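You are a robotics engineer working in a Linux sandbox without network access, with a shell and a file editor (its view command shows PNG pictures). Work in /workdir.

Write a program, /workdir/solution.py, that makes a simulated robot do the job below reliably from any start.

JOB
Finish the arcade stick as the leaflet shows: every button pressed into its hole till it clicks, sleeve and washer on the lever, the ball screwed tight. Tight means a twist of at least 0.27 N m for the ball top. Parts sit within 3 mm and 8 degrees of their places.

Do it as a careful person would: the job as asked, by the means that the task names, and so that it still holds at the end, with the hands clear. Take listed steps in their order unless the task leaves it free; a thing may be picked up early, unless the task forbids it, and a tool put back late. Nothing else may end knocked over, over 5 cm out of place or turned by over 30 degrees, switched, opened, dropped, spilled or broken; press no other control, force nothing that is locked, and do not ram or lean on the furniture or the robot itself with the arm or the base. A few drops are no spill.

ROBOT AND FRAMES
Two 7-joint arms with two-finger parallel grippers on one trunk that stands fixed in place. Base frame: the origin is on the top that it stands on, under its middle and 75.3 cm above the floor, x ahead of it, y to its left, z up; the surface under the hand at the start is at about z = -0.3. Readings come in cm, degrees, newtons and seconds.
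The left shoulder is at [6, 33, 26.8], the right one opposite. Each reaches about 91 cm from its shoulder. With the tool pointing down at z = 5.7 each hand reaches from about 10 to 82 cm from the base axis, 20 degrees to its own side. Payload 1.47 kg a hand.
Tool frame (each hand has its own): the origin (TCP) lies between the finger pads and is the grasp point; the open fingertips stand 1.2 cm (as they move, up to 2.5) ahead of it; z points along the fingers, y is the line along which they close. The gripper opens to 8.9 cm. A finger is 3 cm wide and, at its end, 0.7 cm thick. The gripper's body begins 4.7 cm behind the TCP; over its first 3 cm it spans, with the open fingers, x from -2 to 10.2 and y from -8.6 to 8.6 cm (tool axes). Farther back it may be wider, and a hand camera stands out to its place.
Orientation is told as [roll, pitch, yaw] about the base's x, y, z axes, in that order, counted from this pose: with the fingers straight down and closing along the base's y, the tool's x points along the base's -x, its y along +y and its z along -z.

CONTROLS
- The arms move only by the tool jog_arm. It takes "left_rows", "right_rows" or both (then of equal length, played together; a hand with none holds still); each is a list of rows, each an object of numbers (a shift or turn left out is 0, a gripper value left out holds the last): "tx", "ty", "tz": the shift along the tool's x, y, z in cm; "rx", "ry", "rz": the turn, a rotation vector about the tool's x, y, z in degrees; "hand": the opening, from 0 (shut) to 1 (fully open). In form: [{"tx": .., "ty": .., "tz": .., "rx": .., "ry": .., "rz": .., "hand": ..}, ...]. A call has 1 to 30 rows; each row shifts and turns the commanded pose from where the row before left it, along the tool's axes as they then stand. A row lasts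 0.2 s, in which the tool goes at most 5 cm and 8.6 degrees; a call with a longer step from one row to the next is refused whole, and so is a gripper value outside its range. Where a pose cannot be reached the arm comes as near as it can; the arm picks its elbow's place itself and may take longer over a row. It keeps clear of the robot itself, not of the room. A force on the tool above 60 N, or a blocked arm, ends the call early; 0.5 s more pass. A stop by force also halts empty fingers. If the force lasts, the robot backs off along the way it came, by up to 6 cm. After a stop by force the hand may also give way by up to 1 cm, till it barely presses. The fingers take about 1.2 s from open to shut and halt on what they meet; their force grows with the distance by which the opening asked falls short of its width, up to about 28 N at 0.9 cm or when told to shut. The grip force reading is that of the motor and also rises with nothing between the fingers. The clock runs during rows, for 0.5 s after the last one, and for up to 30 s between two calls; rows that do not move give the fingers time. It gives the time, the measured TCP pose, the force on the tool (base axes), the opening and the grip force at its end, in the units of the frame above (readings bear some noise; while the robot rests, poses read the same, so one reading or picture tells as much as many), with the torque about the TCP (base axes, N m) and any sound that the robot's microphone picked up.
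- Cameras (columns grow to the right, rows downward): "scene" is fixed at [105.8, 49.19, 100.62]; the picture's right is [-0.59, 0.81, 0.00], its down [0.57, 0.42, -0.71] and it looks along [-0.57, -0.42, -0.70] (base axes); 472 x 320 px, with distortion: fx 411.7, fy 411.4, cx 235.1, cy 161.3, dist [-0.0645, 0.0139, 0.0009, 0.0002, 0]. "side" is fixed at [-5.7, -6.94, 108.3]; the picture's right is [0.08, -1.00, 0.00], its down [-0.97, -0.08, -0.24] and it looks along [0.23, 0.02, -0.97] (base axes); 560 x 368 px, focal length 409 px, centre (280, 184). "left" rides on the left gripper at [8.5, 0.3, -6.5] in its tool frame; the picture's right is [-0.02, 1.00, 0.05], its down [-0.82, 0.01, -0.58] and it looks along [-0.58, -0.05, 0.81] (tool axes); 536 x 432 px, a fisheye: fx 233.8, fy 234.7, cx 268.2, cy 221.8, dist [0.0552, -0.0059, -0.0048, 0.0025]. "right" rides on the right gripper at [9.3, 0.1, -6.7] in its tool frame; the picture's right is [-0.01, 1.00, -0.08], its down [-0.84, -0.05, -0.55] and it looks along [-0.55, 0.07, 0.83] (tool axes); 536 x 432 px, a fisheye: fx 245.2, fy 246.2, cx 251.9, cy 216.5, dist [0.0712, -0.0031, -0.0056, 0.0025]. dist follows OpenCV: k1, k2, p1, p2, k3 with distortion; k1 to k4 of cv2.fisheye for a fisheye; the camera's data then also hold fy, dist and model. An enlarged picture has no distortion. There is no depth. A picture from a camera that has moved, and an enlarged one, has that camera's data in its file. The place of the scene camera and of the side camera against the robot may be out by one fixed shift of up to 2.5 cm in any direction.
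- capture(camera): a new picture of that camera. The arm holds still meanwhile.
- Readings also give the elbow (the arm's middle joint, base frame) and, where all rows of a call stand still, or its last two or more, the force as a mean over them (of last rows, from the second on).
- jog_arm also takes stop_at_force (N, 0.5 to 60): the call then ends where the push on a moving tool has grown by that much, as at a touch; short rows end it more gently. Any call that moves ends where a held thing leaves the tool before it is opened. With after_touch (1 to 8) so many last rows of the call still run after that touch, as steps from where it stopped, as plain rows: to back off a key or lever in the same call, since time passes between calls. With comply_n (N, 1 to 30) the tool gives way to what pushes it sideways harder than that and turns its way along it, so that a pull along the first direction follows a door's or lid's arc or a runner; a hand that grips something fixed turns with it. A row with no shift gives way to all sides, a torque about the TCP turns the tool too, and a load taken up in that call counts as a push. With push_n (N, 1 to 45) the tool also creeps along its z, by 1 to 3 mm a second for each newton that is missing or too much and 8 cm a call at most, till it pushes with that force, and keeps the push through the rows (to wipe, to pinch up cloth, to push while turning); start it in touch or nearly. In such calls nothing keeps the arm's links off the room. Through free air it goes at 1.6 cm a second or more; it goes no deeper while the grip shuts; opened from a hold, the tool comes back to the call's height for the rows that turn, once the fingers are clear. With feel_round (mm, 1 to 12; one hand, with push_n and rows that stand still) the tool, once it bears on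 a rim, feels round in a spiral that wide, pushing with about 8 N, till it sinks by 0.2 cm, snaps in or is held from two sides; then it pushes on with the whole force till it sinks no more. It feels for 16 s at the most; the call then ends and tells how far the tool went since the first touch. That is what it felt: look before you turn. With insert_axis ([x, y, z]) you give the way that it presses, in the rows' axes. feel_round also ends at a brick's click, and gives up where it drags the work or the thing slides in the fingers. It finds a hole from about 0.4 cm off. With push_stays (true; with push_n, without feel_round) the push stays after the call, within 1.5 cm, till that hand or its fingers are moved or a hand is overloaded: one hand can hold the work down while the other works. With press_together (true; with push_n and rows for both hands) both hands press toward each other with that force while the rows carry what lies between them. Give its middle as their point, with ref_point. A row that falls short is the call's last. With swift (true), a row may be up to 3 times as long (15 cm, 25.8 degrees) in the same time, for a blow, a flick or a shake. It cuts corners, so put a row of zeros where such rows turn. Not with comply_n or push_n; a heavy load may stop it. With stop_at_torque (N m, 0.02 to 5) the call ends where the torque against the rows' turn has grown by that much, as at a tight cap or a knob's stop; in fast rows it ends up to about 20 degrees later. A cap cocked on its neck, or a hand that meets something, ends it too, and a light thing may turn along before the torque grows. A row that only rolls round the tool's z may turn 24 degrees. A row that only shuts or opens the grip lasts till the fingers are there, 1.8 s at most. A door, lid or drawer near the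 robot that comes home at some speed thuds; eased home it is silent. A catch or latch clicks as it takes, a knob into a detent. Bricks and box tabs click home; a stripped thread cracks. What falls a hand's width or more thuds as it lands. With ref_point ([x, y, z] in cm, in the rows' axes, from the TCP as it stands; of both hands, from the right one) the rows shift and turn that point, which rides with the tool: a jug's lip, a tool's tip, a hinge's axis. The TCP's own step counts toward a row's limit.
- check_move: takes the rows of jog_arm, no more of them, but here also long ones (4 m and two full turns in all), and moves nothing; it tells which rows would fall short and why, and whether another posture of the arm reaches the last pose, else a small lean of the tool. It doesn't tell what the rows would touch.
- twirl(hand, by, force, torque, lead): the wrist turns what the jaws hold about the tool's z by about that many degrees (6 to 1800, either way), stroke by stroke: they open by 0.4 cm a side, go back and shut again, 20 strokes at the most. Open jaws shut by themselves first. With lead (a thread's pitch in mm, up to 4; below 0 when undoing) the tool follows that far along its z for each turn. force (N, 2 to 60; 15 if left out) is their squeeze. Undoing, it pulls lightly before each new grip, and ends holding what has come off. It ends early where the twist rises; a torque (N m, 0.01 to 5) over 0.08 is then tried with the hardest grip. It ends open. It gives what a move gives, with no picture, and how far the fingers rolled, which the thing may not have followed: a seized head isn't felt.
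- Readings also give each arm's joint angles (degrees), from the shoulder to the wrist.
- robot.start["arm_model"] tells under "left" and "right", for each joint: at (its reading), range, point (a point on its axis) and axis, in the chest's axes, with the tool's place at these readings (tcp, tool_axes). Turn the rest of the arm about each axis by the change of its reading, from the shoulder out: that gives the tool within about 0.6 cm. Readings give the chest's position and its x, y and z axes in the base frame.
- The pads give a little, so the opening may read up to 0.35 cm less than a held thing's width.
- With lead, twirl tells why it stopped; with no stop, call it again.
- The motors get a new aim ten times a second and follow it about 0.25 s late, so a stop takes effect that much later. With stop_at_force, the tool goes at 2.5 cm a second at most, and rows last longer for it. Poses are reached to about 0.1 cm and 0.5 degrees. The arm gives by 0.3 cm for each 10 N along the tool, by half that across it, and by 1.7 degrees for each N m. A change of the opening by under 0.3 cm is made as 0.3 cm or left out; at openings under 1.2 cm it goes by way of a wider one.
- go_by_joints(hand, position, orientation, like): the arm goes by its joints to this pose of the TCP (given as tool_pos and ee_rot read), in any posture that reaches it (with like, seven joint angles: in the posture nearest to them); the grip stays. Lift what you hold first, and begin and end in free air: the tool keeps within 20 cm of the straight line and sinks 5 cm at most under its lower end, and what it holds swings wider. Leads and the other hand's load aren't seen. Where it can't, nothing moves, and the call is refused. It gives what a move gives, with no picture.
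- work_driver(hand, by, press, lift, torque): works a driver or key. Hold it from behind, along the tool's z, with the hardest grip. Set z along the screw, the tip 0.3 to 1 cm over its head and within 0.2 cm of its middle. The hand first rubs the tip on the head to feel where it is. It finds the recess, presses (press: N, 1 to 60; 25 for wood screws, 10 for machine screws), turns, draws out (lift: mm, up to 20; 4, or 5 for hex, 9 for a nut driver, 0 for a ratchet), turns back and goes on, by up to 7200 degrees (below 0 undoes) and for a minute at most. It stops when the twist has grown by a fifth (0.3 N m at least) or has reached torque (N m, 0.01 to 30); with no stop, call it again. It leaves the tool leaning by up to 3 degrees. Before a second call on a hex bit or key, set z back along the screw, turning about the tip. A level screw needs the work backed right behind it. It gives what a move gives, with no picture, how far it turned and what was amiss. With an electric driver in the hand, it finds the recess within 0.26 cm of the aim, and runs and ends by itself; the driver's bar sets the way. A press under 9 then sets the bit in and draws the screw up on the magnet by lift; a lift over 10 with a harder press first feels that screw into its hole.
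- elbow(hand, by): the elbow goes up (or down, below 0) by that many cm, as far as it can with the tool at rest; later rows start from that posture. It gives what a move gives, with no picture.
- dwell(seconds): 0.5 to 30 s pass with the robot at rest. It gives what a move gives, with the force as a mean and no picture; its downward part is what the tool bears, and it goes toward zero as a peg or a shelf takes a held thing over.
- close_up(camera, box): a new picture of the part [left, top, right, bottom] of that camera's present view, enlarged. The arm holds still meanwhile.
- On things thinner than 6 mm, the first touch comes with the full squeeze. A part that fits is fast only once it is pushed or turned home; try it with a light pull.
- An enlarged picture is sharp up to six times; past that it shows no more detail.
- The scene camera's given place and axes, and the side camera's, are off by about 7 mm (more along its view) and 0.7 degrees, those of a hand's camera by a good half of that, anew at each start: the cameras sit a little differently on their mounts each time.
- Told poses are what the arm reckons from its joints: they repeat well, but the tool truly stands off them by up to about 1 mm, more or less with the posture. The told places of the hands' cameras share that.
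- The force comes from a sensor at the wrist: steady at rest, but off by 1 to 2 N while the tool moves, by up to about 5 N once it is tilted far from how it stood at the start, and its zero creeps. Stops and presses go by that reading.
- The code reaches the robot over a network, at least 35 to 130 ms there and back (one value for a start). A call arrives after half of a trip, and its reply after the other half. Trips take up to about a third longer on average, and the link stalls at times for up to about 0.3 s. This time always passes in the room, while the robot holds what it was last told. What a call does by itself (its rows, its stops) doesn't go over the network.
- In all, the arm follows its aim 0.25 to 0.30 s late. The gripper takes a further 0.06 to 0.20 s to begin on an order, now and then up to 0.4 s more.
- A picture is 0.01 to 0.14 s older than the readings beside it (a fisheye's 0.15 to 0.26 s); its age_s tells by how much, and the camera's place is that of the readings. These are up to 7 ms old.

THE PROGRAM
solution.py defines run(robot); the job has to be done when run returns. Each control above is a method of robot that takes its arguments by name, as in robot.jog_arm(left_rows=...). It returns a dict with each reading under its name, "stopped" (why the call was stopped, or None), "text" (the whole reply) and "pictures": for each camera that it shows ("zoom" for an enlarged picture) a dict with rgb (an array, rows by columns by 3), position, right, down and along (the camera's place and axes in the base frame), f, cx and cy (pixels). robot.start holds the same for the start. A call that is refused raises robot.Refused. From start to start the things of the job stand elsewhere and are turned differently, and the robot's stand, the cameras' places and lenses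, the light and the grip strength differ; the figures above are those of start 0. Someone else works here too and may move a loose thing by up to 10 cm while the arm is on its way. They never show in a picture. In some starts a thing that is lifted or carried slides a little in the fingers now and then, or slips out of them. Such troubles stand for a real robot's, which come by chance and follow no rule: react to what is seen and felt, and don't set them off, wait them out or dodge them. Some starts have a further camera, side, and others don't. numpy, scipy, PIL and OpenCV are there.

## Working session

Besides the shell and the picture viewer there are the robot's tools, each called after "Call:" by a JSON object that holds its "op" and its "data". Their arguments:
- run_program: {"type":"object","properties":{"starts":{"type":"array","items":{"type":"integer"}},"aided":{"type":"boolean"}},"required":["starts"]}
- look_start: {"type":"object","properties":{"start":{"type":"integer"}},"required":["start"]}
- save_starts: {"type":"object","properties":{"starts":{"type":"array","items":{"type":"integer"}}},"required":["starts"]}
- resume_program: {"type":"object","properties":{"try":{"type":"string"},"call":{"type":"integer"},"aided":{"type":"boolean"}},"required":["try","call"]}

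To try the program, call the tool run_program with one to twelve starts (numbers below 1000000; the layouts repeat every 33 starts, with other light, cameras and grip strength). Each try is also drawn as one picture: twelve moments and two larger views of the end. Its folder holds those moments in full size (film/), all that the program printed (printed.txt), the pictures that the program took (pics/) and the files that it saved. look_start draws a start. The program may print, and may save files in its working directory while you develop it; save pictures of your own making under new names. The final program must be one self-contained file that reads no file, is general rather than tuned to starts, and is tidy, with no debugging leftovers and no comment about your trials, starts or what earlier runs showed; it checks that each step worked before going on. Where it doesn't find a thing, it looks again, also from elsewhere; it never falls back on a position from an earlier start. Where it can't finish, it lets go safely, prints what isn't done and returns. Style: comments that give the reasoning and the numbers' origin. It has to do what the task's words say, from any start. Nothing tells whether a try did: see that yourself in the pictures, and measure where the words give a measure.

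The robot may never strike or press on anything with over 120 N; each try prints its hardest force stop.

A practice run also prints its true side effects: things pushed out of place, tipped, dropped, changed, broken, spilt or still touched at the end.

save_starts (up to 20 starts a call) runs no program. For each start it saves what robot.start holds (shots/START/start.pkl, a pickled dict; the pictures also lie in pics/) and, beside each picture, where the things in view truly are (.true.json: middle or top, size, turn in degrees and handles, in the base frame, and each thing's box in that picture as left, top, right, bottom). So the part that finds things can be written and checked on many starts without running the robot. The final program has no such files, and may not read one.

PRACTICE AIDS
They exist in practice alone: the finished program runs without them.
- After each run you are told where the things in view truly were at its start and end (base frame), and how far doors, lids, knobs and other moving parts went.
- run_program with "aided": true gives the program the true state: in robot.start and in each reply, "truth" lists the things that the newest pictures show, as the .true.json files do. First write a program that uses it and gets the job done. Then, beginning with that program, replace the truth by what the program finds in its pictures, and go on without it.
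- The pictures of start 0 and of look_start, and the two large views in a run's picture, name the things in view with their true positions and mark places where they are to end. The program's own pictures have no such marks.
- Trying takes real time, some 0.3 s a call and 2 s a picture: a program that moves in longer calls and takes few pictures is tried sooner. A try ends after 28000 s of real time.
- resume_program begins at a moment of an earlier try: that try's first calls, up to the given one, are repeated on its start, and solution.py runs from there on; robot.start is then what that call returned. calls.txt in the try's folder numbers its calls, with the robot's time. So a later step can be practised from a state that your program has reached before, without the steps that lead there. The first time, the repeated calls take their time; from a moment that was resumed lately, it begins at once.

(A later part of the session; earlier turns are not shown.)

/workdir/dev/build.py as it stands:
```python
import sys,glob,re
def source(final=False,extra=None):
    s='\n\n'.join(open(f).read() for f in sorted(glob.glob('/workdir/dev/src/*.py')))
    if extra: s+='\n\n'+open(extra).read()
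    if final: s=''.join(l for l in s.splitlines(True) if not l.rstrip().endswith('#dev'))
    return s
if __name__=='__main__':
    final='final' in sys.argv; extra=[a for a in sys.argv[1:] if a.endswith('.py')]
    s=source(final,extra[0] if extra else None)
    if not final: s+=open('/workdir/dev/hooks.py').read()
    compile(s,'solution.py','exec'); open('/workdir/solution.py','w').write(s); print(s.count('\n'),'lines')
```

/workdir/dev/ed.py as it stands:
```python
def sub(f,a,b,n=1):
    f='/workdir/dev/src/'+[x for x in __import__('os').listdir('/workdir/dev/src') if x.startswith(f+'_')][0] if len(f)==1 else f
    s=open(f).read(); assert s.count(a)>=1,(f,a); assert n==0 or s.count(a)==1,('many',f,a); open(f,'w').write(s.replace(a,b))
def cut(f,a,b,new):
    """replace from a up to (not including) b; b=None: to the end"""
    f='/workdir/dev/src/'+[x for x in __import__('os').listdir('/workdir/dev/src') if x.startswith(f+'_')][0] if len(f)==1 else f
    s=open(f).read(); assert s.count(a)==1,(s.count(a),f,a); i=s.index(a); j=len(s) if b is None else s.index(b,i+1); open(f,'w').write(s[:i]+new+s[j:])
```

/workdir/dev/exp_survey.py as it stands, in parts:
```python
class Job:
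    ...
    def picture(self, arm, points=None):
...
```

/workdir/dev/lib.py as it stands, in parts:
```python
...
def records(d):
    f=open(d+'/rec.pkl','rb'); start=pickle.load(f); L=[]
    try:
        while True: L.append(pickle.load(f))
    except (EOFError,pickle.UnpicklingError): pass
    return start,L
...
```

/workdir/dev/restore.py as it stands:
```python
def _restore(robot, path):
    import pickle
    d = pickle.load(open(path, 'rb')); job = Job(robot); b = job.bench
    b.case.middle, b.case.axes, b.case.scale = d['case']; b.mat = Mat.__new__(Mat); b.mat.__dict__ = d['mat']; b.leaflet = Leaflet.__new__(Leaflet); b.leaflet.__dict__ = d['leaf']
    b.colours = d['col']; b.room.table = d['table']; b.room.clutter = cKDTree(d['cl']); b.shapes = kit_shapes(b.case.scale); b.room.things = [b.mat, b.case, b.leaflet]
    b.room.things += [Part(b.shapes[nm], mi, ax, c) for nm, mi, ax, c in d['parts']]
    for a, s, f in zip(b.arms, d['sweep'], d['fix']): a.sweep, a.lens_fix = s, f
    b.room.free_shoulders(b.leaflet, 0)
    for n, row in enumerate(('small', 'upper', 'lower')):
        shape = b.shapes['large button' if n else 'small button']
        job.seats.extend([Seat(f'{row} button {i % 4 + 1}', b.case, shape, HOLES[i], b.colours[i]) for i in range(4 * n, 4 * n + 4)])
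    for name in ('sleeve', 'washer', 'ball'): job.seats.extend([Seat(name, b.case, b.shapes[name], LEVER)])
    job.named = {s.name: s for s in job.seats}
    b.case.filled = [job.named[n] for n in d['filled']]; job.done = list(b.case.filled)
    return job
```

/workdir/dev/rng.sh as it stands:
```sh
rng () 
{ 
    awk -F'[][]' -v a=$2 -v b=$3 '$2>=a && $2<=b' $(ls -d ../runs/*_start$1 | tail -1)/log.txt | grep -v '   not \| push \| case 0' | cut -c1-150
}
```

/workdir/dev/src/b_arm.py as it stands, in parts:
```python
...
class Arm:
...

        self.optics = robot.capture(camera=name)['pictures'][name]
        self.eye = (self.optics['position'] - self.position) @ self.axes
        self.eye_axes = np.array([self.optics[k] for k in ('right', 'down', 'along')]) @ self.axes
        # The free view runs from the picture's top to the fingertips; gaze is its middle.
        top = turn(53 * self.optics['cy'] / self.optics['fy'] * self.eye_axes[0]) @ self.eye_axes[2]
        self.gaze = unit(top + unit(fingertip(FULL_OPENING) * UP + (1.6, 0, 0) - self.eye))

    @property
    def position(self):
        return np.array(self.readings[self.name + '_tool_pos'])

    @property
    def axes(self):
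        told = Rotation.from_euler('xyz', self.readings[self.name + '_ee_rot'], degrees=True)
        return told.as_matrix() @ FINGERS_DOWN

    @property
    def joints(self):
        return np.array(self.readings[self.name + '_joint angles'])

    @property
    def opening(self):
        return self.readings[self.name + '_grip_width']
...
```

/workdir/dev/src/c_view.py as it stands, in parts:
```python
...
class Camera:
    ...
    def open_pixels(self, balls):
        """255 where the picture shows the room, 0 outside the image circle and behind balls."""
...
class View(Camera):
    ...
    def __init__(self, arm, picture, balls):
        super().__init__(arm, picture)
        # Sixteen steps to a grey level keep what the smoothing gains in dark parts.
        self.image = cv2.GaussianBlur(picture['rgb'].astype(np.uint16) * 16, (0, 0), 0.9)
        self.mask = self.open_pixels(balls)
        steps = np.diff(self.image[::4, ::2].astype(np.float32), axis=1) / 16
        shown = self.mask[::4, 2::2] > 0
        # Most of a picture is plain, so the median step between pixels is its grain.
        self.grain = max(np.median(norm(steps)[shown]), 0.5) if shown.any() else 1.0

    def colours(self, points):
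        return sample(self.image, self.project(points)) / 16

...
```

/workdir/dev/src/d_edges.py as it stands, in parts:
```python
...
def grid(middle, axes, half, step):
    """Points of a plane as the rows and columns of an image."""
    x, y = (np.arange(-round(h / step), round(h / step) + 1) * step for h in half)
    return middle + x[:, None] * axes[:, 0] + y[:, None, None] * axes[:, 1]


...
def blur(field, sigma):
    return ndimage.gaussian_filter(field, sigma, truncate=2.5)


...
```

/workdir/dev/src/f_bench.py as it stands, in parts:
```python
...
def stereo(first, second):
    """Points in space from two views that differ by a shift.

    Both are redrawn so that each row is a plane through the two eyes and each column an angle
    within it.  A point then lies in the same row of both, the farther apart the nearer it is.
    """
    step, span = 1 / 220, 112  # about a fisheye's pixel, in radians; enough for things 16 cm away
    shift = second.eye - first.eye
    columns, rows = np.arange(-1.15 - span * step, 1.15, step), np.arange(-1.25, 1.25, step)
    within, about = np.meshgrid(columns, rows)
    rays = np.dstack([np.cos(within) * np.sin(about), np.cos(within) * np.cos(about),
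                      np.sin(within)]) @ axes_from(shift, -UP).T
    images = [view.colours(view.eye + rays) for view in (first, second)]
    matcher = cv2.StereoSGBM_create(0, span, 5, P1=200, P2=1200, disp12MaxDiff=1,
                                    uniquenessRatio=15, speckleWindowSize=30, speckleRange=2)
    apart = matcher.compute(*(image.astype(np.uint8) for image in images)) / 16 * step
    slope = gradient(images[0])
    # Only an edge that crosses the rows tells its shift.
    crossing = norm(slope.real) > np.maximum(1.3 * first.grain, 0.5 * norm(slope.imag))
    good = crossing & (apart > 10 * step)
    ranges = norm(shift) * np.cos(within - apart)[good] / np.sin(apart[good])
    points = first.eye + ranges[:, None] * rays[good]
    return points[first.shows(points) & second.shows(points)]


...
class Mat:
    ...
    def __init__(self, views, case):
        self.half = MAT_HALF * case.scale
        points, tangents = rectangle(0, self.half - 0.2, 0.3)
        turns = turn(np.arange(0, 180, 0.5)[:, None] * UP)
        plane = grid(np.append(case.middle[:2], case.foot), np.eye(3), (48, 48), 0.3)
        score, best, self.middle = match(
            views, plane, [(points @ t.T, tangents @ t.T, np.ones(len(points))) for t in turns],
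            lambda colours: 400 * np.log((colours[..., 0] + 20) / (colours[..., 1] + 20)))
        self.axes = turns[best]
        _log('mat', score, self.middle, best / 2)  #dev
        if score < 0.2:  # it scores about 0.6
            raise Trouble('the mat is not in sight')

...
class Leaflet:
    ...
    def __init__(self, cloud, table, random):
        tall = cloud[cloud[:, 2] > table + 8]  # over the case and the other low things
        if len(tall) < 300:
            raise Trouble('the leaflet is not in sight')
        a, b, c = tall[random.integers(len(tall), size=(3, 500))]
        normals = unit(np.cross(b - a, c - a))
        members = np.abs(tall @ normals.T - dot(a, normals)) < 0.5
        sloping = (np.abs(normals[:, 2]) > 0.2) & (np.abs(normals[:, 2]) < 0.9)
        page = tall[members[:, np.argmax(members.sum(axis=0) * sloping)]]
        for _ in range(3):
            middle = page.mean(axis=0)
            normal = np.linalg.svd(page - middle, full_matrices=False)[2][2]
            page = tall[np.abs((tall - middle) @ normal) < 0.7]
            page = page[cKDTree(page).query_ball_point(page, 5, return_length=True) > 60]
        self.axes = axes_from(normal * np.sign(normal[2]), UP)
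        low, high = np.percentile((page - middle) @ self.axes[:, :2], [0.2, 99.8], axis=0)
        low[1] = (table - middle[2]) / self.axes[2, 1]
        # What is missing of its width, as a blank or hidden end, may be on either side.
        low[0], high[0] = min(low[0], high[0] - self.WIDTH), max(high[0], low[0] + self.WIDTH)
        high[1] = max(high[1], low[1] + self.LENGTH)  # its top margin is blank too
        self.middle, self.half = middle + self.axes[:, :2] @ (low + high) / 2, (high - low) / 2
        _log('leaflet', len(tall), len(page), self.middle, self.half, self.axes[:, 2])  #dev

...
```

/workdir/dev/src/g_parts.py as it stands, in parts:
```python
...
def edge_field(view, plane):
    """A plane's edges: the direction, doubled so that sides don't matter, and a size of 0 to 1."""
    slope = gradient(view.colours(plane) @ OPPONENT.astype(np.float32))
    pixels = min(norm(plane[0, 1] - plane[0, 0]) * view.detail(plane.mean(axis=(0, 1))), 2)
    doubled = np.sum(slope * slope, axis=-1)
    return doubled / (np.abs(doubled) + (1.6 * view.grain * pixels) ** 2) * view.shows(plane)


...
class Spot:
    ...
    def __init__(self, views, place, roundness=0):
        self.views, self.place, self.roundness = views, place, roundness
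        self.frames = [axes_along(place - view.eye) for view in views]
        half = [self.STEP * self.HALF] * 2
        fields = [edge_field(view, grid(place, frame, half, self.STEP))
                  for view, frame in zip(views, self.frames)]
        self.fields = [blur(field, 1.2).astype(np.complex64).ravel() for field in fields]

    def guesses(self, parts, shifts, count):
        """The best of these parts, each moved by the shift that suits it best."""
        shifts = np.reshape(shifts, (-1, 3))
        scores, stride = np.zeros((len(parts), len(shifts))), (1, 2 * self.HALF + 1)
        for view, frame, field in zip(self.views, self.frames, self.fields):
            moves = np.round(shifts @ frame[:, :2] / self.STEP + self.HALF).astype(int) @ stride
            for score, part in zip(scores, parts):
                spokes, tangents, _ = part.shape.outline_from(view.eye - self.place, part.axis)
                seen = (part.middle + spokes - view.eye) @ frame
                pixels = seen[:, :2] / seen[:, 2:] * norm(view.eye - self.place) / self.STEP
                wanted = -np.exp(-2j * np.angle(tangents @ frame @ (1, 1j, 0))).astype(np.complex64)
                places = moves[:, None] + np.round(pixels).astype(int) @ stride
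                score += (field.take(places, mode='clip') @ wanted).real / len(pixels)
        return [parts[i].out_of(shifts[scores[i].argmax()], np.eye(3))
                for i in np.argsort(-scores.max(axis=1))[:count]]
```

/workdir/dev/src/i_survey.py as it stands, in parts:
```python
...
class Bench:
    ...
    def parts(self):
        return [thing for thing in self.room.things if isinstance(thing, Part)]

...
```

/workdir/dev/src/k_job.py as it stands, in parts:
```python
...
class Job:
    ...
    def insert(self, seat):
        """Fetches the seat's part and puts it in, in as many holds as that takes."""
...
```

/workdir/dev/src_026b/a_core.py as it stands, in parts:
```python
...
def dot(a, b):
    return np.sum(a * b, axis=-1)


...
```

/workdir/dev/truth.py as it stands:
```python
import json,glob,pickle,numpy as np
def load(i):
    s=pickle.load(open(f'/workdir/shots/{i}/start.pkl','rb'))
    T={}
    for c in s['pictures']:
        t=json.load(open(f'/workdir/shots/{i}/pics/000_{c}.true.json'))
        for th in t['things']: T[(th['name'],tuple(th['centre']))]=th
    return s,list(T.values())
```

```bash
cd /workdir/dev; export OMP_NUM_THREADS=1; cat > /tmp/t.py <<'EOF'
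import sys; sys.path.insert(0,'/workdir/dev')
from lib import *
for d in ('/workdir/runs/029_start3008','/workdir/runs/026_start48'):
    start,L=records(d); print(d,len(L))
    for name,k,r,dt,where in L[-3:]:
        print(name,{a:(np.round(b,1).tolist() if a in('position','orientation','like') else '') for a,b in k.items()},round(dt,1),where[-4:]); 
    print(r['text'])
start,L=records('/workdir/runs/029_start3004')
for i in range(509,524):
    name,k,r,dt,where=L[i]; print(i+1,name,np.round(k.get('like',0)),r.get('left_joint angles'),r.get('left_tool_pos'),r.get('left_ee_rot'))
EOF
python3 /tmp/t.py; ls -la --time-style=full-iso ../runs/029_start3008 ../runs/029_start3008/pics | head -14;  ls -lat --time-style=full-iso ../runs/029_start3008/pics | head -8
```

```text
/workdir/runs/029_start3008 205
jog_arm {'left_rows': '', 'stop_at_force': ''} 6.3 ['reach_down', 'feel', 'jog', 'call']
jog_arm {'left_rows': ''} 2.0 ['pick_up', 'set_opening', 'jog', 'call']
jog_arm {'left_rows': ''} 3.0 ['rise', 'glide', 'jog', 'call']
time_s: 242.2
left_tool_pos: [49.77, -20.83, 7.58]
left_ee_rot: [-0.5, 2.0, 67.0]
left_wrist_force: [-0.1, -0.1, 0.1]
left_mean force: [-0.17, -0.2, 0.23]
left_torque: [0.01, -0.02, 0.0]
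left_grip_width: 2.48
left_gripper_force: 23.4
left_joint angles: [48.8, 54.5, 3.0, 60.6, -1.0, 63.6, -62.1]
left_elbow: [23.51, 12.6, 39.61]
right_tool_pos: [15.27, -52.85, 66.79]
right_ee_rot: [0.1, 15.1, 115.0]
right_wrist_force: [0.5, 0.2, 0.4]
right_mean force: [0.61, 0.22, 0.18]
right_torque: [0.0, 0.08, -0.04]
right_grip_width: 0.0
right_gripper_force: 22.8
right_joint angles: [-62.2, -20.0, -1.0, 54.9, -1.1, 130.1, 0.9]
right_elbow: [3.49, -28.51, 56.1]
left joints allow a turn about the tool's z of: [120.0, -250.0]
chest position: [-0.01, 0.02, 26.79]
chest axes: [[1.0, 0.0, 0.0], [0.0, 1.0, 0.0], [0.0, 0.0, 1.0]]
/workdir/runs/026_start48 186
jog_arm {'right_rows': ''} 1.1 ['travel', 'glide', 'jog', 'call']
jog_arm {'left_rows': ''} 1.7 ['hover', 'set_opening', 'jog', 'call']
go_by_joints {'hand': '', 'position': [53.1, 1.7, 13.0], 'orientation': [0.0, 0.0, 170.0], 'like': [33.5, 23.9, -0.0, 102.0, 0.0, 54.1, 23.5]} 2.8 ['hover', 'travel', 'swing', 'call']
time_s: 193.1
left_tool_pos: [53.07, 1.71, 12.87]
left_ee_rot: [-0.1, -0.1, 169.9]
left_wrist_force: [0.2, 0.3, -0.6]
left_torque: [-0.03, 0.03, 0.0]
left_grip_width: 0.0
left_gripper_force: 22.8
left_joint angles: [33.1, 23.9, 0.6, 102.1, -0.3, 54.0, 23.8]
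left_elbow: [19.9, 23.78, 51.5]
right_tool_pos: [15.39, -52.87, 66.75]
right_ee_rot: [0.3, 14.9, 115.1]
right_wrist_force: [-0.2, -0.1, 0.3]
right_torque: [0.03, -0.01, 0.0]
right_grip_width: 0.0
right_gripper_force: 23.1
right_joint angles: [-61.6, -19.8, -0.9, 54.8, -1.6, 130.2, 1.2]
right_elbow: [3.6, -28.69, 56.09]
chest position: [-0.0, -0.0, 26.8]
chest axes: [[1.0, -0.0001, 0.0], [0.0001, 1.0, 0.0], [0.0, 0.0, 1.0]]
510 jog_arm 0 [11.0, -1.9, -2.3, 136.1, -0.6, 45.8, 149.1] [47.36, 26.75, 13.28] [0.3, 0.2, -40.0]
511 jog_arm 0 [11.0, -1.9, -2.3, 136.1, -0.6, 45.8, 149.1] [47.36, 26.75, 13.26] [0.3, 0.2, -40.0]
512 go_by_joints [-36.   0.   0. 142.   0.  38.  -6.] [-11.1, 0.4, -25.2, 142.0, 0.6, 37.6, -6.8] [38.34, 56.73, 9.02] [0.2, 0.0, -150.0]
513 jog_arm 0 [-10.9, 0.7, -25.1, 141.6, 0.0, 37.9, -5.9] [38.45, 56.67, 9.01] [-0.3, -0.2, -150.0]
514 close_up 0 None None None
515 go_by_joints [-36.   1.  -0. 142.   0.  38. -26.] [-11.3, 0.4, -24.9, 141.9, 0.3, 37.6, -26.5] [38.41, 56.71, 9.01] [0.0, 0.1, -170.1]
516 jog_arm 0 [-11.3, 0.5, -24.9, 141.9, 0.4, 37.5, -26.5] [38.36, 56.72, 8.97] [0.0, 0.0, -170.0]
517 close_up 0 None None None
518 go_by_joints [-36.   1.   0. 142.  -0.  38. -46.] [-11.5, 0.6, -24.7, 141.9, 0.4, 37.5, -46.6] [38.36, 56.73, 8.96] [0.0, 0.0, 170.0]
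519 jog_arm 0 [-11.5, 0.5, -24.7, 142.0, 0.4, 37.5, -46.5] [38.36, 56.72, 8.96] [0.0, 0.1, 170.1]
520 close_up 0 None None None
521 go_by_joints [-36.   0.  -0. 142.   0.  38. -66.] [-11.8, 0.6, -24.5, 142.0, 0.5, 37.5, -66.5] [38.35, 56.71, 8.95] [0.0, 0.1, 150.1]
522 jog_arm 0 [-11.8, 0.6, -24.5, 142.0, 0.5, 37.5, -66.4] [38.35, 56.72, 8.95] [0.0, 0.1, 150.2]
523 close_up 0 None None None
524 go_by_joints [-36.   0.  -0. 142.  -0.  38. -86.] [-12.0, 0.6, -24.2, 142.0, 0.5, 37.5, -86.8] [38.36, 56.71, 8.94] [0.0, 0.1, 129.8]
../runs/029_start3008:
total 52240
drwxr-xr-x  4 agent agent     4096 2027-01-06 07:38:53.603381873 +0000 .
drwxr-xr-x 83 agent agent     4096 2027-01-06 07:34:46.327370052 +0000 ..
-rw-r--r--  1 agent agent     4105 1970-01-01 00:00:00.000000000 +0000 calls.txt
drwxr-xr-x  2 agent agent     4096 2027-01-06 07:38:53.563381871 +0000 film
-rw-r--r--  1 agent agent  1595943 1970-01-01 00:00:00.000000000 +0000 film.png
-rw-r--r--  1 agent agent     2535 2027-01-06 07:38:14.119379985 +0000 log.txt
drwxr-xr-x  2 agent agent    12288 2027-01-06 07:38:02.279978111 +0000 pics
-rw-r--r--  1 agent agent        0 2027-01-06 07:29:51.963355979 +0000 printed.txt
-rw-r--r--  1 agent agent 51052472 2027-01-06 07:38:17.167380131 +0000 rec.pkl
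-rw-r--r--  1 agent agent   126205 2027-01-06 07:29:51.656061326 +0000 solution.py
-rw-r--r--  1 agent agent   671925 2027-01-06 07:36:26.722236009 +0000 state197.pkl

total 51232
drwxr-xr-x 4 agent agent   4096 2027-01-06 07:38:53.603381873 +0000 ..
drwxr-xr-x 2 agent agent  12288 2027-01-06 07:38:02.279978111 +0000 .
-rw-r--r-- 1 agent agent    267 1970-01-01 00:00:00.000000000 +0000 000_left.json
-rw-r--r-- 1 agent agent 374352 1970-01-01 00:00:00.000000000 +0000 000_left.png
-rw-r--r-- 1 agent agent    273 1970-01-01 00:00:00.000000000 +0000 000_right.json
-rw-r--r-- 1 agent agent 377186 1970-01-01 00:00:00.000000000 +0000 000_right.png
-rw-r--r-- 1 agent agent    272 1970-01-01 00:00:00.000000000 +0000 000_scene.json
```

```bash
cd /workdir/dev; export OMP_NUM_THREADS=1; cat > /tmp/e.py <<'EOF'
import sys; sys.path.insert(0,'/workdir/dev')
from ed import *
sub('c',"""        # Sixteen steps to a grey level keep what the smoothing gains in dark parts.
        self.image = cv2.GaussianBlur(picture['rgb'].astype(np.uint16) * 16, (0, 0), 0.9)
        self.mask = self.open_pixels(balls)
""","""        self.rgb, self.mask = picture['rgb'].astype(np.uint8), self.open_pixels(balls)
""")
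sub('c',"""    def colours(self, points):
""",'''    @property
    @functools.lru_cache(maxsize=10)  # a tour's 90 views would take 170 MB this way
    def image(self):
        """Smoothed, in 16 steps to a grey level: that keeps what smoothing gains in dark parts."""
        return cv2.GaussianBlur(self.rgb.astype(np.uint16) * 16, (0, 0), 0.9)

    def colours(self, points):
''')
sub('f',"""    images = [view.colours(view.eye + rays) for view in (first, second)]
""","""    images = [np.vstack([view.colours(view.eye + strip) for strip in np.array_split(rays, 16)])
              for view in (first, second)]
""")
cut('g',"        half = [self.STEP * self.HALF] * 2","    def guesses",'''
    @functools.lru_cache(maxsize=1)  # spots are tried one at a time, and there are a hundred
    def fields(self):
        half = [self.STEP * self.HALF] * 2
        fields = [edge_field(view, grid(self.place, frame, half, self.STEP))
                  for view, frame in zip(self.views, self.frames)]
        return [blur(field, 1.2).astype(np.complex64).ravel() for field in fields]

''')
sub('g',"self.frames, self.fields):","self.frames, self.fields()):")
sub('f',"[(points @ t.T, tangents @ t.T, np.ones(len(points))) for t in turns],","((points @ t.T, tangents @ t.T, np.ones(len(points))) for t in turns),")
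EOF
python3 /tmp/e.py; sed -i 's/r\[1\]>last\[1\]+3 or a\[0\] in(.DONE.,)/r[1]>last[1]+8/' replay.py; timeout 500 python3 replay.py 3023
```

```text
imports (113, 113)
1 capture (114, 114)
10 jog_arm (124, 125)
13 leaflet (156, 177)
40 close_up (165, 177)
51 jog_arm (174, 177)
63 jog_arm (184, 183)
70 go_by_joints (192, 192)
81 close_up (201, 201)
94 close_up (210, 210)
108 close_up (220, 220)
115 go_by_joints (229, 229)
127 go_by_joints (238, 238)
141 jog_arm (247, 247)
148 close_up (256, 255)
150 mat (308, 308)
150 leaflet (308, 335)
The arcade stick is finished.
(312, 335) 43.620283398
```

```bash
cd /workdir/dev; export OMP_NUM_THREADS=1; cat > /tmp/e.py <<'EOF'
import sys; sys.path.insert(0,'/workdir/dev')
from ed import *
sub('f',"""        members = np.abs(tall @ normals.T - dot(a, normals)) < 0.5
""","""        members = np.array([np.abs((tall - point) @ n) < 0.5 for point, n in zip(a, normals)])
""")
sub('f',"page = tall[members[:, np.argmax(members.sum(axis=0) * sloping)]]","page = tall[members[np.argmax(members.sum(axis=1) * sloping)]]")
sub('f',"""        a, b, c = tall[random""","""        # Of many planes through three of the points, the page is the sloping one that has most.
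        a, b, c = tall[random""")
sub('f',"within, about = np.meshgrid(columns, rows)","within, about = np.meshgrid(columns, rows, copy=False)")
EOF
python3 /tmp/e.py; timeout 500 python3 replay.py 3023 | tail -4; cat sumlog.sh; for s in 48 56 92 3029 3027 3015 3025 3031 3010 3023; do echo "== $s"; grep -E "TROUBLE|leant|REPLAN|NO PLAN|REFUSED|SLID|left the tool|thud|NUDGE|COMB|PUT|lowered 0.5|press False" ../runs/029_start$s/log.txt | cut -c1-150; done
```

```text
150 found (285, 309)
355 found (248, 309)
The arcade stick is finished.
(249, 309) 43.718348558
#!/bin/bash
for n in "$@"; do d=$(ls -d /workdir/runs/*_start$n | tail -1); echo "== $n ($((n%33))) done $(grep -c DONE $d/log.txt) clicks $(grep -c 'press True' $d/log.txt) felt $(grep -c 'lowered 0.5' $d/log.txt)"; grep -E 'TROUBLE|  <|real|NO PLAN|REPLAN|SLID|PUT|Error|File|REFUSED|CLOSER|COMB|NUDGE|SHOWN|press False|\] twirl the' $d/log.txt | grep -v '< twirl.*rose to the torque' | sed 's/the twist at the wrist rose to the torque asked for/TIGHT/' | cut -c1-${W:-140} | head -${N:-22}; done
== 48
[225] lowered 0.5 0.69 [0.01, 0.13, -0.49] [-2.0, 2.0, 4.4]
[281] lowered 0.5 0.69 [0.12, -0.15, -0.07] [0.2, -0.5, 0.9]
[363] SLID 0.85 [-0.05, 0.22, 0.2] 0.3 
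[363] SLID 0.87 [-0.05, 0.22, 0.19] 0.32 
[395] lowered 0.5 0.69 [-0.02, 0.13, -0.36] [0.5, 0.4, 0.2]
[427] lowered 0.5 0.69 [-0.11, 0.02, -0.13] [-0.5, -0.1, 0.9]
[454] SLID 0.81 [0.07, -0.01, -0.26] 6.32 
[454] SLID 0.81 [0.08, -0.01, -0.27] 6.25 
[515] lowered 0.5 0.69 [-0.07, -0.02, -0.42] [1.5, 0.3, -0.5]
[543] lowered 0.5 2.94 [-0.01, 0.1, -0.29] [-0.3, 0.8, -0.5]
[579] SLID 0.95 [-0.2, 0.22, 0.28] 0.0 
[583] lowered 0.5 0.59 [0.05, 0.03, -0.18] [0.4, 1.0, 1.3]
== 56
[204] lowered 0.5 0.69 [-0.1, 0.01, -0.2] [1.2, 0.0, 0.4]
[310] lowered 0.5 0.69 [-0.3, 0.12, -0.15] [-0.2, -2.8, 2.4]
[364] lowered 0.5 0.69 [-0.01, -0.32, -0.23] [0.9, 0.3, 0.6]
[502] lowered 0.5 0.69 [-0.02, -0.11, -0.35] [-0.1, 0.0, 1.2]
[520] TROUBLE sleeve it is no longer where it was seen
[545] TROUBLE sleeve it is no longer where it was seen
[570] TROUBLE sleeve it is no longer where it was seen
[595] TROUBLE sleeve it is no longer where it was seen
[620] TROUBLE sleeve it is no longer where it was seen
[668] lowered 0.5 2.26 [0.04, 0.23, -0.37] [-0.4, 0.1, 1.1]
[688] lowered 0.5 0.59 [-0.02, -0.02, -0.06] [0.6, -0.4, 1.1]
== 92
[198] lowered 0.5 0.69 [-0.18, 0.04, -0.38] [0.6, 0.4, 1.0]
[230] lowered 0.5 0.69 [0.02, 0.05, -0.66] [-0.2, -0.1, 0.5]
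[261] lowered 0.5 0.69 [0.07, 0.02, -0.3] [-0.4, 0.3, 0.9]
[323] lowered 0.5 0.69 [-0.2, -0.27, -0.42] [-0.7, 0.2, 2.5]
[474] lowered 0.5 0.69 [0.06, -0.06, -0.54] [1.3, 0.9, 0.3]
[557] TROUBLE sleeve it is no longer where it was seen
[585] lowered 0.5 2.98 [0.14, 0.11, -0.21] [0.0, 0.3, 1.1]
[606] lowered 0.5 2.28 [0.18, 0.13, -0.43] [-0.5, 0.3, 0.9]
== 3029
[117]   < jog_arm 76.7  ['the right upper arm leant on something, up to 27 N']
[125]   < go_by_joints 80.9  ['the right upper arm leant on something, up to 22 N']
[256] lowered 0.5 0.69 [-0.04, 0.04, -0.25] [0.5, 0.3, 0.5]
[289] TROUBLE small button 4 it is not in its place
[359] lowered 0.5 0.5 [0.02, 0.13, -0.06] [-0.4, 0.1, 0.9]
[594] lowered 0.5 2.28 [-0.09, 0.04, -0.44] [-0.1, 0.1, 0.9]
== 3027
[195] lowered 0.5 0.69 [0.05, 0.01, -0.2] [0.7, -0.5, 0.7]
[234] REFUSED go_by_joints it found no way there; nothing moved
[375] REFUSED go_by_joints it found no way there; nothing moved
[509] NO PLAN sleeve [33.27, 0.5, -0.09] 85.22
[513] NUDGE left [30.33, 3.97, 8.67] [27.06, 3.42, 8.95] [3.2, 0.4, 5.6]
[516] TROUBLE sleeve it lay too close to the leaflet
[554] TROUBLE sleeve it is not in its place
== 3015
[219] lowered 0.5 0.72 [-0.1, -0.02, -0.7] [-0.3, 0.2, 0.8]
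[312] lowered 0.5 0.72 [0.0, 0.01, -0.31] [-0.7, 0.1, 0.7]
[545] REPLAN
[554] SLID 0.88 [0.19, -0.05, -0.06] 7.07 
[571] TROUBLE lower button 4 the right arm stopped: stopped in row 4 (right hand): the arm was blocked (hand on something outside); the commanded pose
[597] press False -0.03 0.41 [-1.0, 0.9, 3.1]
[613] lowered 0.5 3.1 [-0.05, 0.14, -0.18] [0.1, 0.3, 1.4]
[633] lowered 0.5 2.38 [-0.02, 0.38, -0.53] [0.0, 0.2, 1.4]
== 3025
[185] lowered 0.5 0.72 [-0.03, 0.0, -0.44] [-0.3, -0.3, 0.9]
[238] TROUBLE small button 3 it is not in the fingers
[505] lowered 0.5 0.72 [-0.08, -0.15, -0.28] [1.3, 1.3, 1.6]
[567] lowered 0.5 3.1 [-0.1, 0.02, -0.34] [0.4, -0.6, 0.1]
[587] lowered 0.5 2.37 [-0.02, -0.06, 0.62] [0.2, -0.7, 0.4]
[588] lowered 0.5 2.37 [-0.07, 0.01, -0.47] [-0.1, -0.9, 0.2]
[605] PUT [54.95, -13.47, 2.78] 57.0 9.68
[633] PUT [54.95, -13.47, 2.66] 0.0 3.29
[659] REFUSED go_by_joints it found no way there; nothing moved
[661] REFUSED go_by_joints it found no way there; nothing moved
== 3031
[214] lowered 0.5 0.7 [-0.07, 0.03, -0.45] [-0.3, -0.2, 0.4]
[256] TROUBLE small button 4 it is no longer where it was seen
[279] lowered 0.5 0.7 [-0.09, 0.01, -0.35] [-0.2, 0.2, 0.6]
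[335] lowered 0.5 0.7 [0.07, -0.1, -0.08] [0.1, -0.8, 0.0]
[496] lowered 0.5 0.7 [-0.0, -0.03, -0.43] [0.0, 0.8, 0.1]
[526] lowered 0.5 3.0 [-0.07, 0.03, -0.3] [0.1, 1.3, 0.1]
[547] lowered 0.5 2.3 [-0.12, -0.04, -0.11] [0.1, 0.3, 0.1]
== 3010
[221] lowered 0.5 0.69 [0.0, -0.11, -0.12] [-1.5, -0.1, 4.8]
[252] lowered 0.5 0.69 [-0.13, -0.18, -0.19] [0.2, 0.5, 0.9]
[304] PUT [56.27, 11.41, 1.67] 84.0 0.58
[324] PUT [56.27, 11.41, 1.45] 0.0 8.43
[523] lowered 0.5 0.69 [0.05, -0.05, -0.18] [1.2, -0.8, -0.1]
[585] lowered 0.5 2.95 [-0.01, 0.18, -0.23] [0.2, 0.1, 0.1]
== 3023
[212] lowered 0.5 0.7 [-0.11, 0.06, -0.23] [1.0, 0.1, 0.3]
[272] lowered 0.5 0.7 [-0.45, 0.01, -0.25] [-1.8, -1.3, 2.5]
[346] TROUBLE upper button 3 it is no longer where it was seen
[401] lowered 0.5 0.7 [-0.02, -0.01, -0.23] [-0.2, -0.7, 0.6]
[547] lowered 0.5 2.98 [-0.06, 0.12, -0.3] [0.2, -0.1, 0.5]
[566] lowered 0.5 2.29 [0.1, 0.26, -0.37] [0.5, -0.5, 0.0]
```

```bash
cd /workdir/dev; . ./rng.sh; cat pics.py; rng 56 505 650 | cut -c1-150; rng 92 545 585| cut -c1-150; grep -E "sweep|leaflet|leant" ../runs/029_start3029/log.txt; rng 3029 275 310; rng 3027 540 570; rng 3015 530 598 | cut -c1-200
```

```text
from lib import *
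d=rundir(sys.argv[1]); K=[int(a) for a in sys.argv[2:]]
start,L=records(d); ims=[]
for i,(name,k,r,dt,w) in enumerate(L):
    if (i+1 in K or not K) and name in('capture','close_up') and i>1:
        im=list(decode(r)['pictures'].values())[0]['rgb'][...,::-1]; s=int(os.environ.get('S',380)); f=s/max(im.shape[:2]); im=cv2.resize(im,None,fx=f,fy=f,interpolation=cv2.INTER_AREA)
        im=(255*(im/255.)**0.7).astype('u1'); c=np.zeros((s,s,3),'u1'); c[:im.shape[0],:im.shape[1]]=im; cv2.putText(c,str(i+1),(4,16),0,.5,(0,255,0)); ims.append(c)
C=int(os.environ.get('C',4)); ims+=[ims[0]*0]*(-len(ims)%C)
cv2.imwrite('m.png',np.vstack([np.hstack(ims[i:i+C]) for i in range(0,len(ims),C)]))
[506] seated 0.9 [0.05, -0.04, 0.19] 0.24 
[513] press True 0.16 10.0 [-0.2, 0.2, 0.2]
[514] DONE lower button 4 728.7
[514] PICK sleeve left [44.31, -2.52, 1.63] 0.0 lam 0.0 cost 4.71
[520] hover 0.41 [-1.26, -0.75, -0.5] hue 2 
[520] TROUBLE sleeve it is no longer where it was seen
[531] CLOSER sleeve [44.42, -2.49, 1.5] 0.54
[540] found 0 sleeve [44.4, -2.48, 1.63] 0.0 0.66 0.66 [87.0, 82.0, 80.0]
[540] PICK sleeve left [44.4, -2.48, 1.63] 0.0 lam 0.0 cost 5.15
[545] hover 0.37 [-1.29, -0.79, -0.5] hue 2 
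[545] TROUBLE sleeve it is no longer where it was seen
[556] CLOSER sleeve [44.39, -2.51, 1.51] 0.58
[565] found 0 sleeve [44.37, -2.48, 1.63] 0.0 0.71 0.71 [90.0, 84.0, 82.0]
[565] PICK sleeve left [44.37, -2.48, 1.63] 0.0 lam 0.0 cost 4.96
[570] hover 0.47 [-1.36, -0.85, -0.51] hue 4 
[570] TROUBLE sleeve it is no longer where it was seen
[581] CLOSER sleeve [44.4, -2.46, 1.48] 0.57
[590] found 0 sleeve [44.39, -2.47, 1.63] 0.0 0.7 0.7 [94.0, 89.0, 86.0]
[590] PICK sleeve left [44.39, -2.47, 1.63] 0.0 lam 0.0 cost 5.12
[595] hover 0.39 [-1.35, -0.81, -0.5] hue 2 
[595] TROUBLE sleeve it is no longer where it was seen
[606] CLOSER sleeve [44.39, -2.49, 1.53] 0.59
[615] found 0 sleeve [44.38, -2.48, 1.63] 0.0 0.69 0.69 [90.0, 85.0, 82.0]
[615] PICK sleeve left [44.38, -2.48, 1.63] 0.0 lam 0.0 cost 5.05
[620] hover 0.36 [-1.31, -0.78, -0.5] hue 3 
[620] TROUBLE sleeve it is no longer where it was seen
[631] found 0 sleeve [44.4, -2.44, 1.63] 0.0 0.63 0.63 [93.0, 88.0, 84.0]
[631] PICK sleeve right [44.4, -2.44, 1.63] 0.0 lam 0.0 cost 3.5
[635] hover 0.96 [-0.08, 0.06, 0.0] hue 3 
[638] gripped -0.1 [-0.1, 0.1, 0.4]
[643] hold 0.63 [-0.0, 0.01, 0.0] 
[647] lowered 0 2.94 [-0.03, 0.03, -0.06] [0.0, 0.2, 0.3]
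[550] press True 0.01 0.36 [0.4, 0.3, 0.1]
[551] DONE lower button 4 844.5
[551] PICK sleeve left [30.11, -13.56, 1.98] 0.0 lam 0.0 cost 0.31
[557] hover 0.3 [-0.62, 0.86, -0.51] hue 2 
[557] TROUBLE sleeve it is no longer where it was seen
[568] found 0 sleeve [35.39, -8.95, 2.1] 0.0 0.66 0.66 [100.0, 107.0, 103.0]
[568] PICK sleeve left [35.39, -8.95, 2.1] 0.0 lam 0.0 cost 0.64
[573] hover 0.58 [0.11, -0.06, -0.0] hue 8 
[576] gripped -0.05 [0.2, -0.2, 1.0]
[581] hold 0.74 [0.19, -0.01, 0.0] 
[584] lowered 0 2.98 [0.1, 0.04, 1.95] [-0.1, 0.9, 0.5]
[585] lowered 0.5 2.98 [0.14, 0.11, -0.21] [0.0, 0.3, 1.1]
[13] leaflet 5077 3607 [19.52, -5.21, 13.53] [21.51, 15.6] [0.72, -0.49, 0.5]
[13] sweep left 19.0 [-120.0, 120.0] 8.33 -50.0
[13] sweep right -57.1 [-120.0, -16.0] -1.01 16.0
[117]   < jog_arm 76.7  ['the right upper arm leant on something, up to 27 N']
[125]   < go_by_joints 80.9  ['the right upper arm leant on something, up to 22 N']
[147] leaflet 7578 5398 [20.1, -5.72, 13.37] [21.63, 15.6] [0.71, -0.48, 0.51]
[147] sweep left -62.0 [-120.0, 120.0] 11.33 -50.0
[147] sweep right -5.5 [-120.0, 120.0] 0.97 14.0
[277] gripped 0.03 [0.0, -0.2, 0.2]
[282] hold 0.74 [0.01, -0.03, -0.01] 
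[285] lowered 0 0.69 [0.02, 0.11, -0.02] [0.3, 0.2, 0.0]
[289] seated 0.95 [-0.02, -0.08, 0.26] 0.08 
[289] TROUBLE small button 4 it is not in its place
[303] seated 0.98 [0.05, -0.07, 0.21] 0.6 
[541] gripped -0.11 [0.2, -0.8, 0.4]
[546] hold 0.92 [-0.01, 0.01, 0.0] 
[550] lowered 0 2.06 [-0.09, 0.02, 0.14] [-2.1, -2.2, 0.9]
[554] seated 0.74 [-0.09, 0.0, -0.16] 4.4 
[554] TROUBLE sleeve it is not in its place
[566] seated 0.83 [-0.18, 0.05, -0.05] 0.08 
[566] DONE sleeve 909.1
[566] PICK washer right [34.73, 29.42, 1.44] 0.0 lam 0.0 cost 0.0
[538] press True 0.12 0.28 [0.0, 0.5, 0.3]
[539] DONE lower button 3 721.7
[539] PICK large button right [79.53, -4.68, 0.52] 0.0 lam 22.5 cost 3.06
[545] hover 0.79 [-0.11, -0.16, 0.01] hue 2 
[545] REPLAN
[545] PICK large button right [79.42, -4.84, 0.67] 7.21 lam 30.0 cost 3.14
[547] hover 0.85 [0.03, 0.02, -0.0] hue 2 
[550] gripped 0.02 [-0.5, 0.2, 0.6]
[554] hold 0.63 [0.02, -0.01, -0.0] 
[554] SLID 0.88 [0.19, -0.05, -0.06] 7.07 
[557] lowered 0 0.72 [0.06, 0.03, 0.14] [-0.2, -0.5, 0.2]
[561] seated 0.93 [0.06, -0.01, 0.42] 0.51 
[571]   < jog_arm 772.9 stopped in row 4 (right hand): the arm was blocked (hand on something outside); the commanded pose is now the measured o []
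[571] TROUBLE lower button 4 the right arm stopped: stopped in row 4 (right hand): the arm was blocked (hand on something outside); the commanded pose
[586] seated 0.87 [-0.06, -0.0, 0.06] 0.66 
[597] press False -0.03 0.41 [-1.0, 0.9, 3.1]
[598] DONE lower button 4 809.1
[598] PICK sleeve left [66.08, 29.9, 1.35] 0.0 lam 0.0 cost 0.0
```

```bash
cd /workdir/dev; export OMP_NUM_THREADS=1; S=330 python3 pics.py 56 520 545 620 635; cp m.png /tmp/a.png;  S=330 python3 pics.py 3029 289 295 299 303; cp m.png /tmp/b.png; S=330 python3 pics.py 3027 554 558 562 566; python3 -c "
import cv2,numpy as np
cv2.imwrite('m.png',np.vstack([cv2.imread(f) for f in ('/tmp/a.png','/tmp/b.png','m.png')]))"; awk -F'[][]' '$2>=561 && $2<=597' ../runs/029_start3015/log.txt | grep push
```

```text
[567] push 16 [0.39, 1.19, 7.6] [-0.0, 0.19, -0.8] [54.61, 18.96, 8.06] 71
[568] push 26 [0.36, 4.3, 17.5] [0.01, 0.43, -1.72] [54.6, 18.97, 8.04] 71
[569] push 35 [0.17, 5.09, 26.8] [0.01, 0.71, -2.59] [54.58, 18.95, 8.02] 71
[570] push 43 [0.22, 4.59, 32.9] [0.01, 0.98, -3.4] [54.53, 18.89, 7.97] 71
[591] push 16 [-0.28, 3.97, 13.0] [-0.0, 0.19, -0.8] [54.95, 19.28, 7.97] 51
[592] push 26 [0.62, 6.3, 22.3] [-0.0, 0.41, -1.45] [54.95, 19.3, 7.97] 51
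[593] push 35 [-0.21, 7.42, 32.7] [0.01, 0.65, -2.08] [54.94, 19.3, 7.96] 51
[594] push 43 [-0.43, 8.19, 40.6] [0.0, 0.89, -2.6] [54.93, 19.31, 7.96] 51
[595] push 49 [0.36, 7.58, 46.2] [-0.0, 1.11, -3.02] [54.92, 19.31, 7.96] 51
[596] push 53 [-0.04, 7.16, 50.3] [0.0, 1.31, -3.36] [54.91, 19.31, 7.96] 51
```

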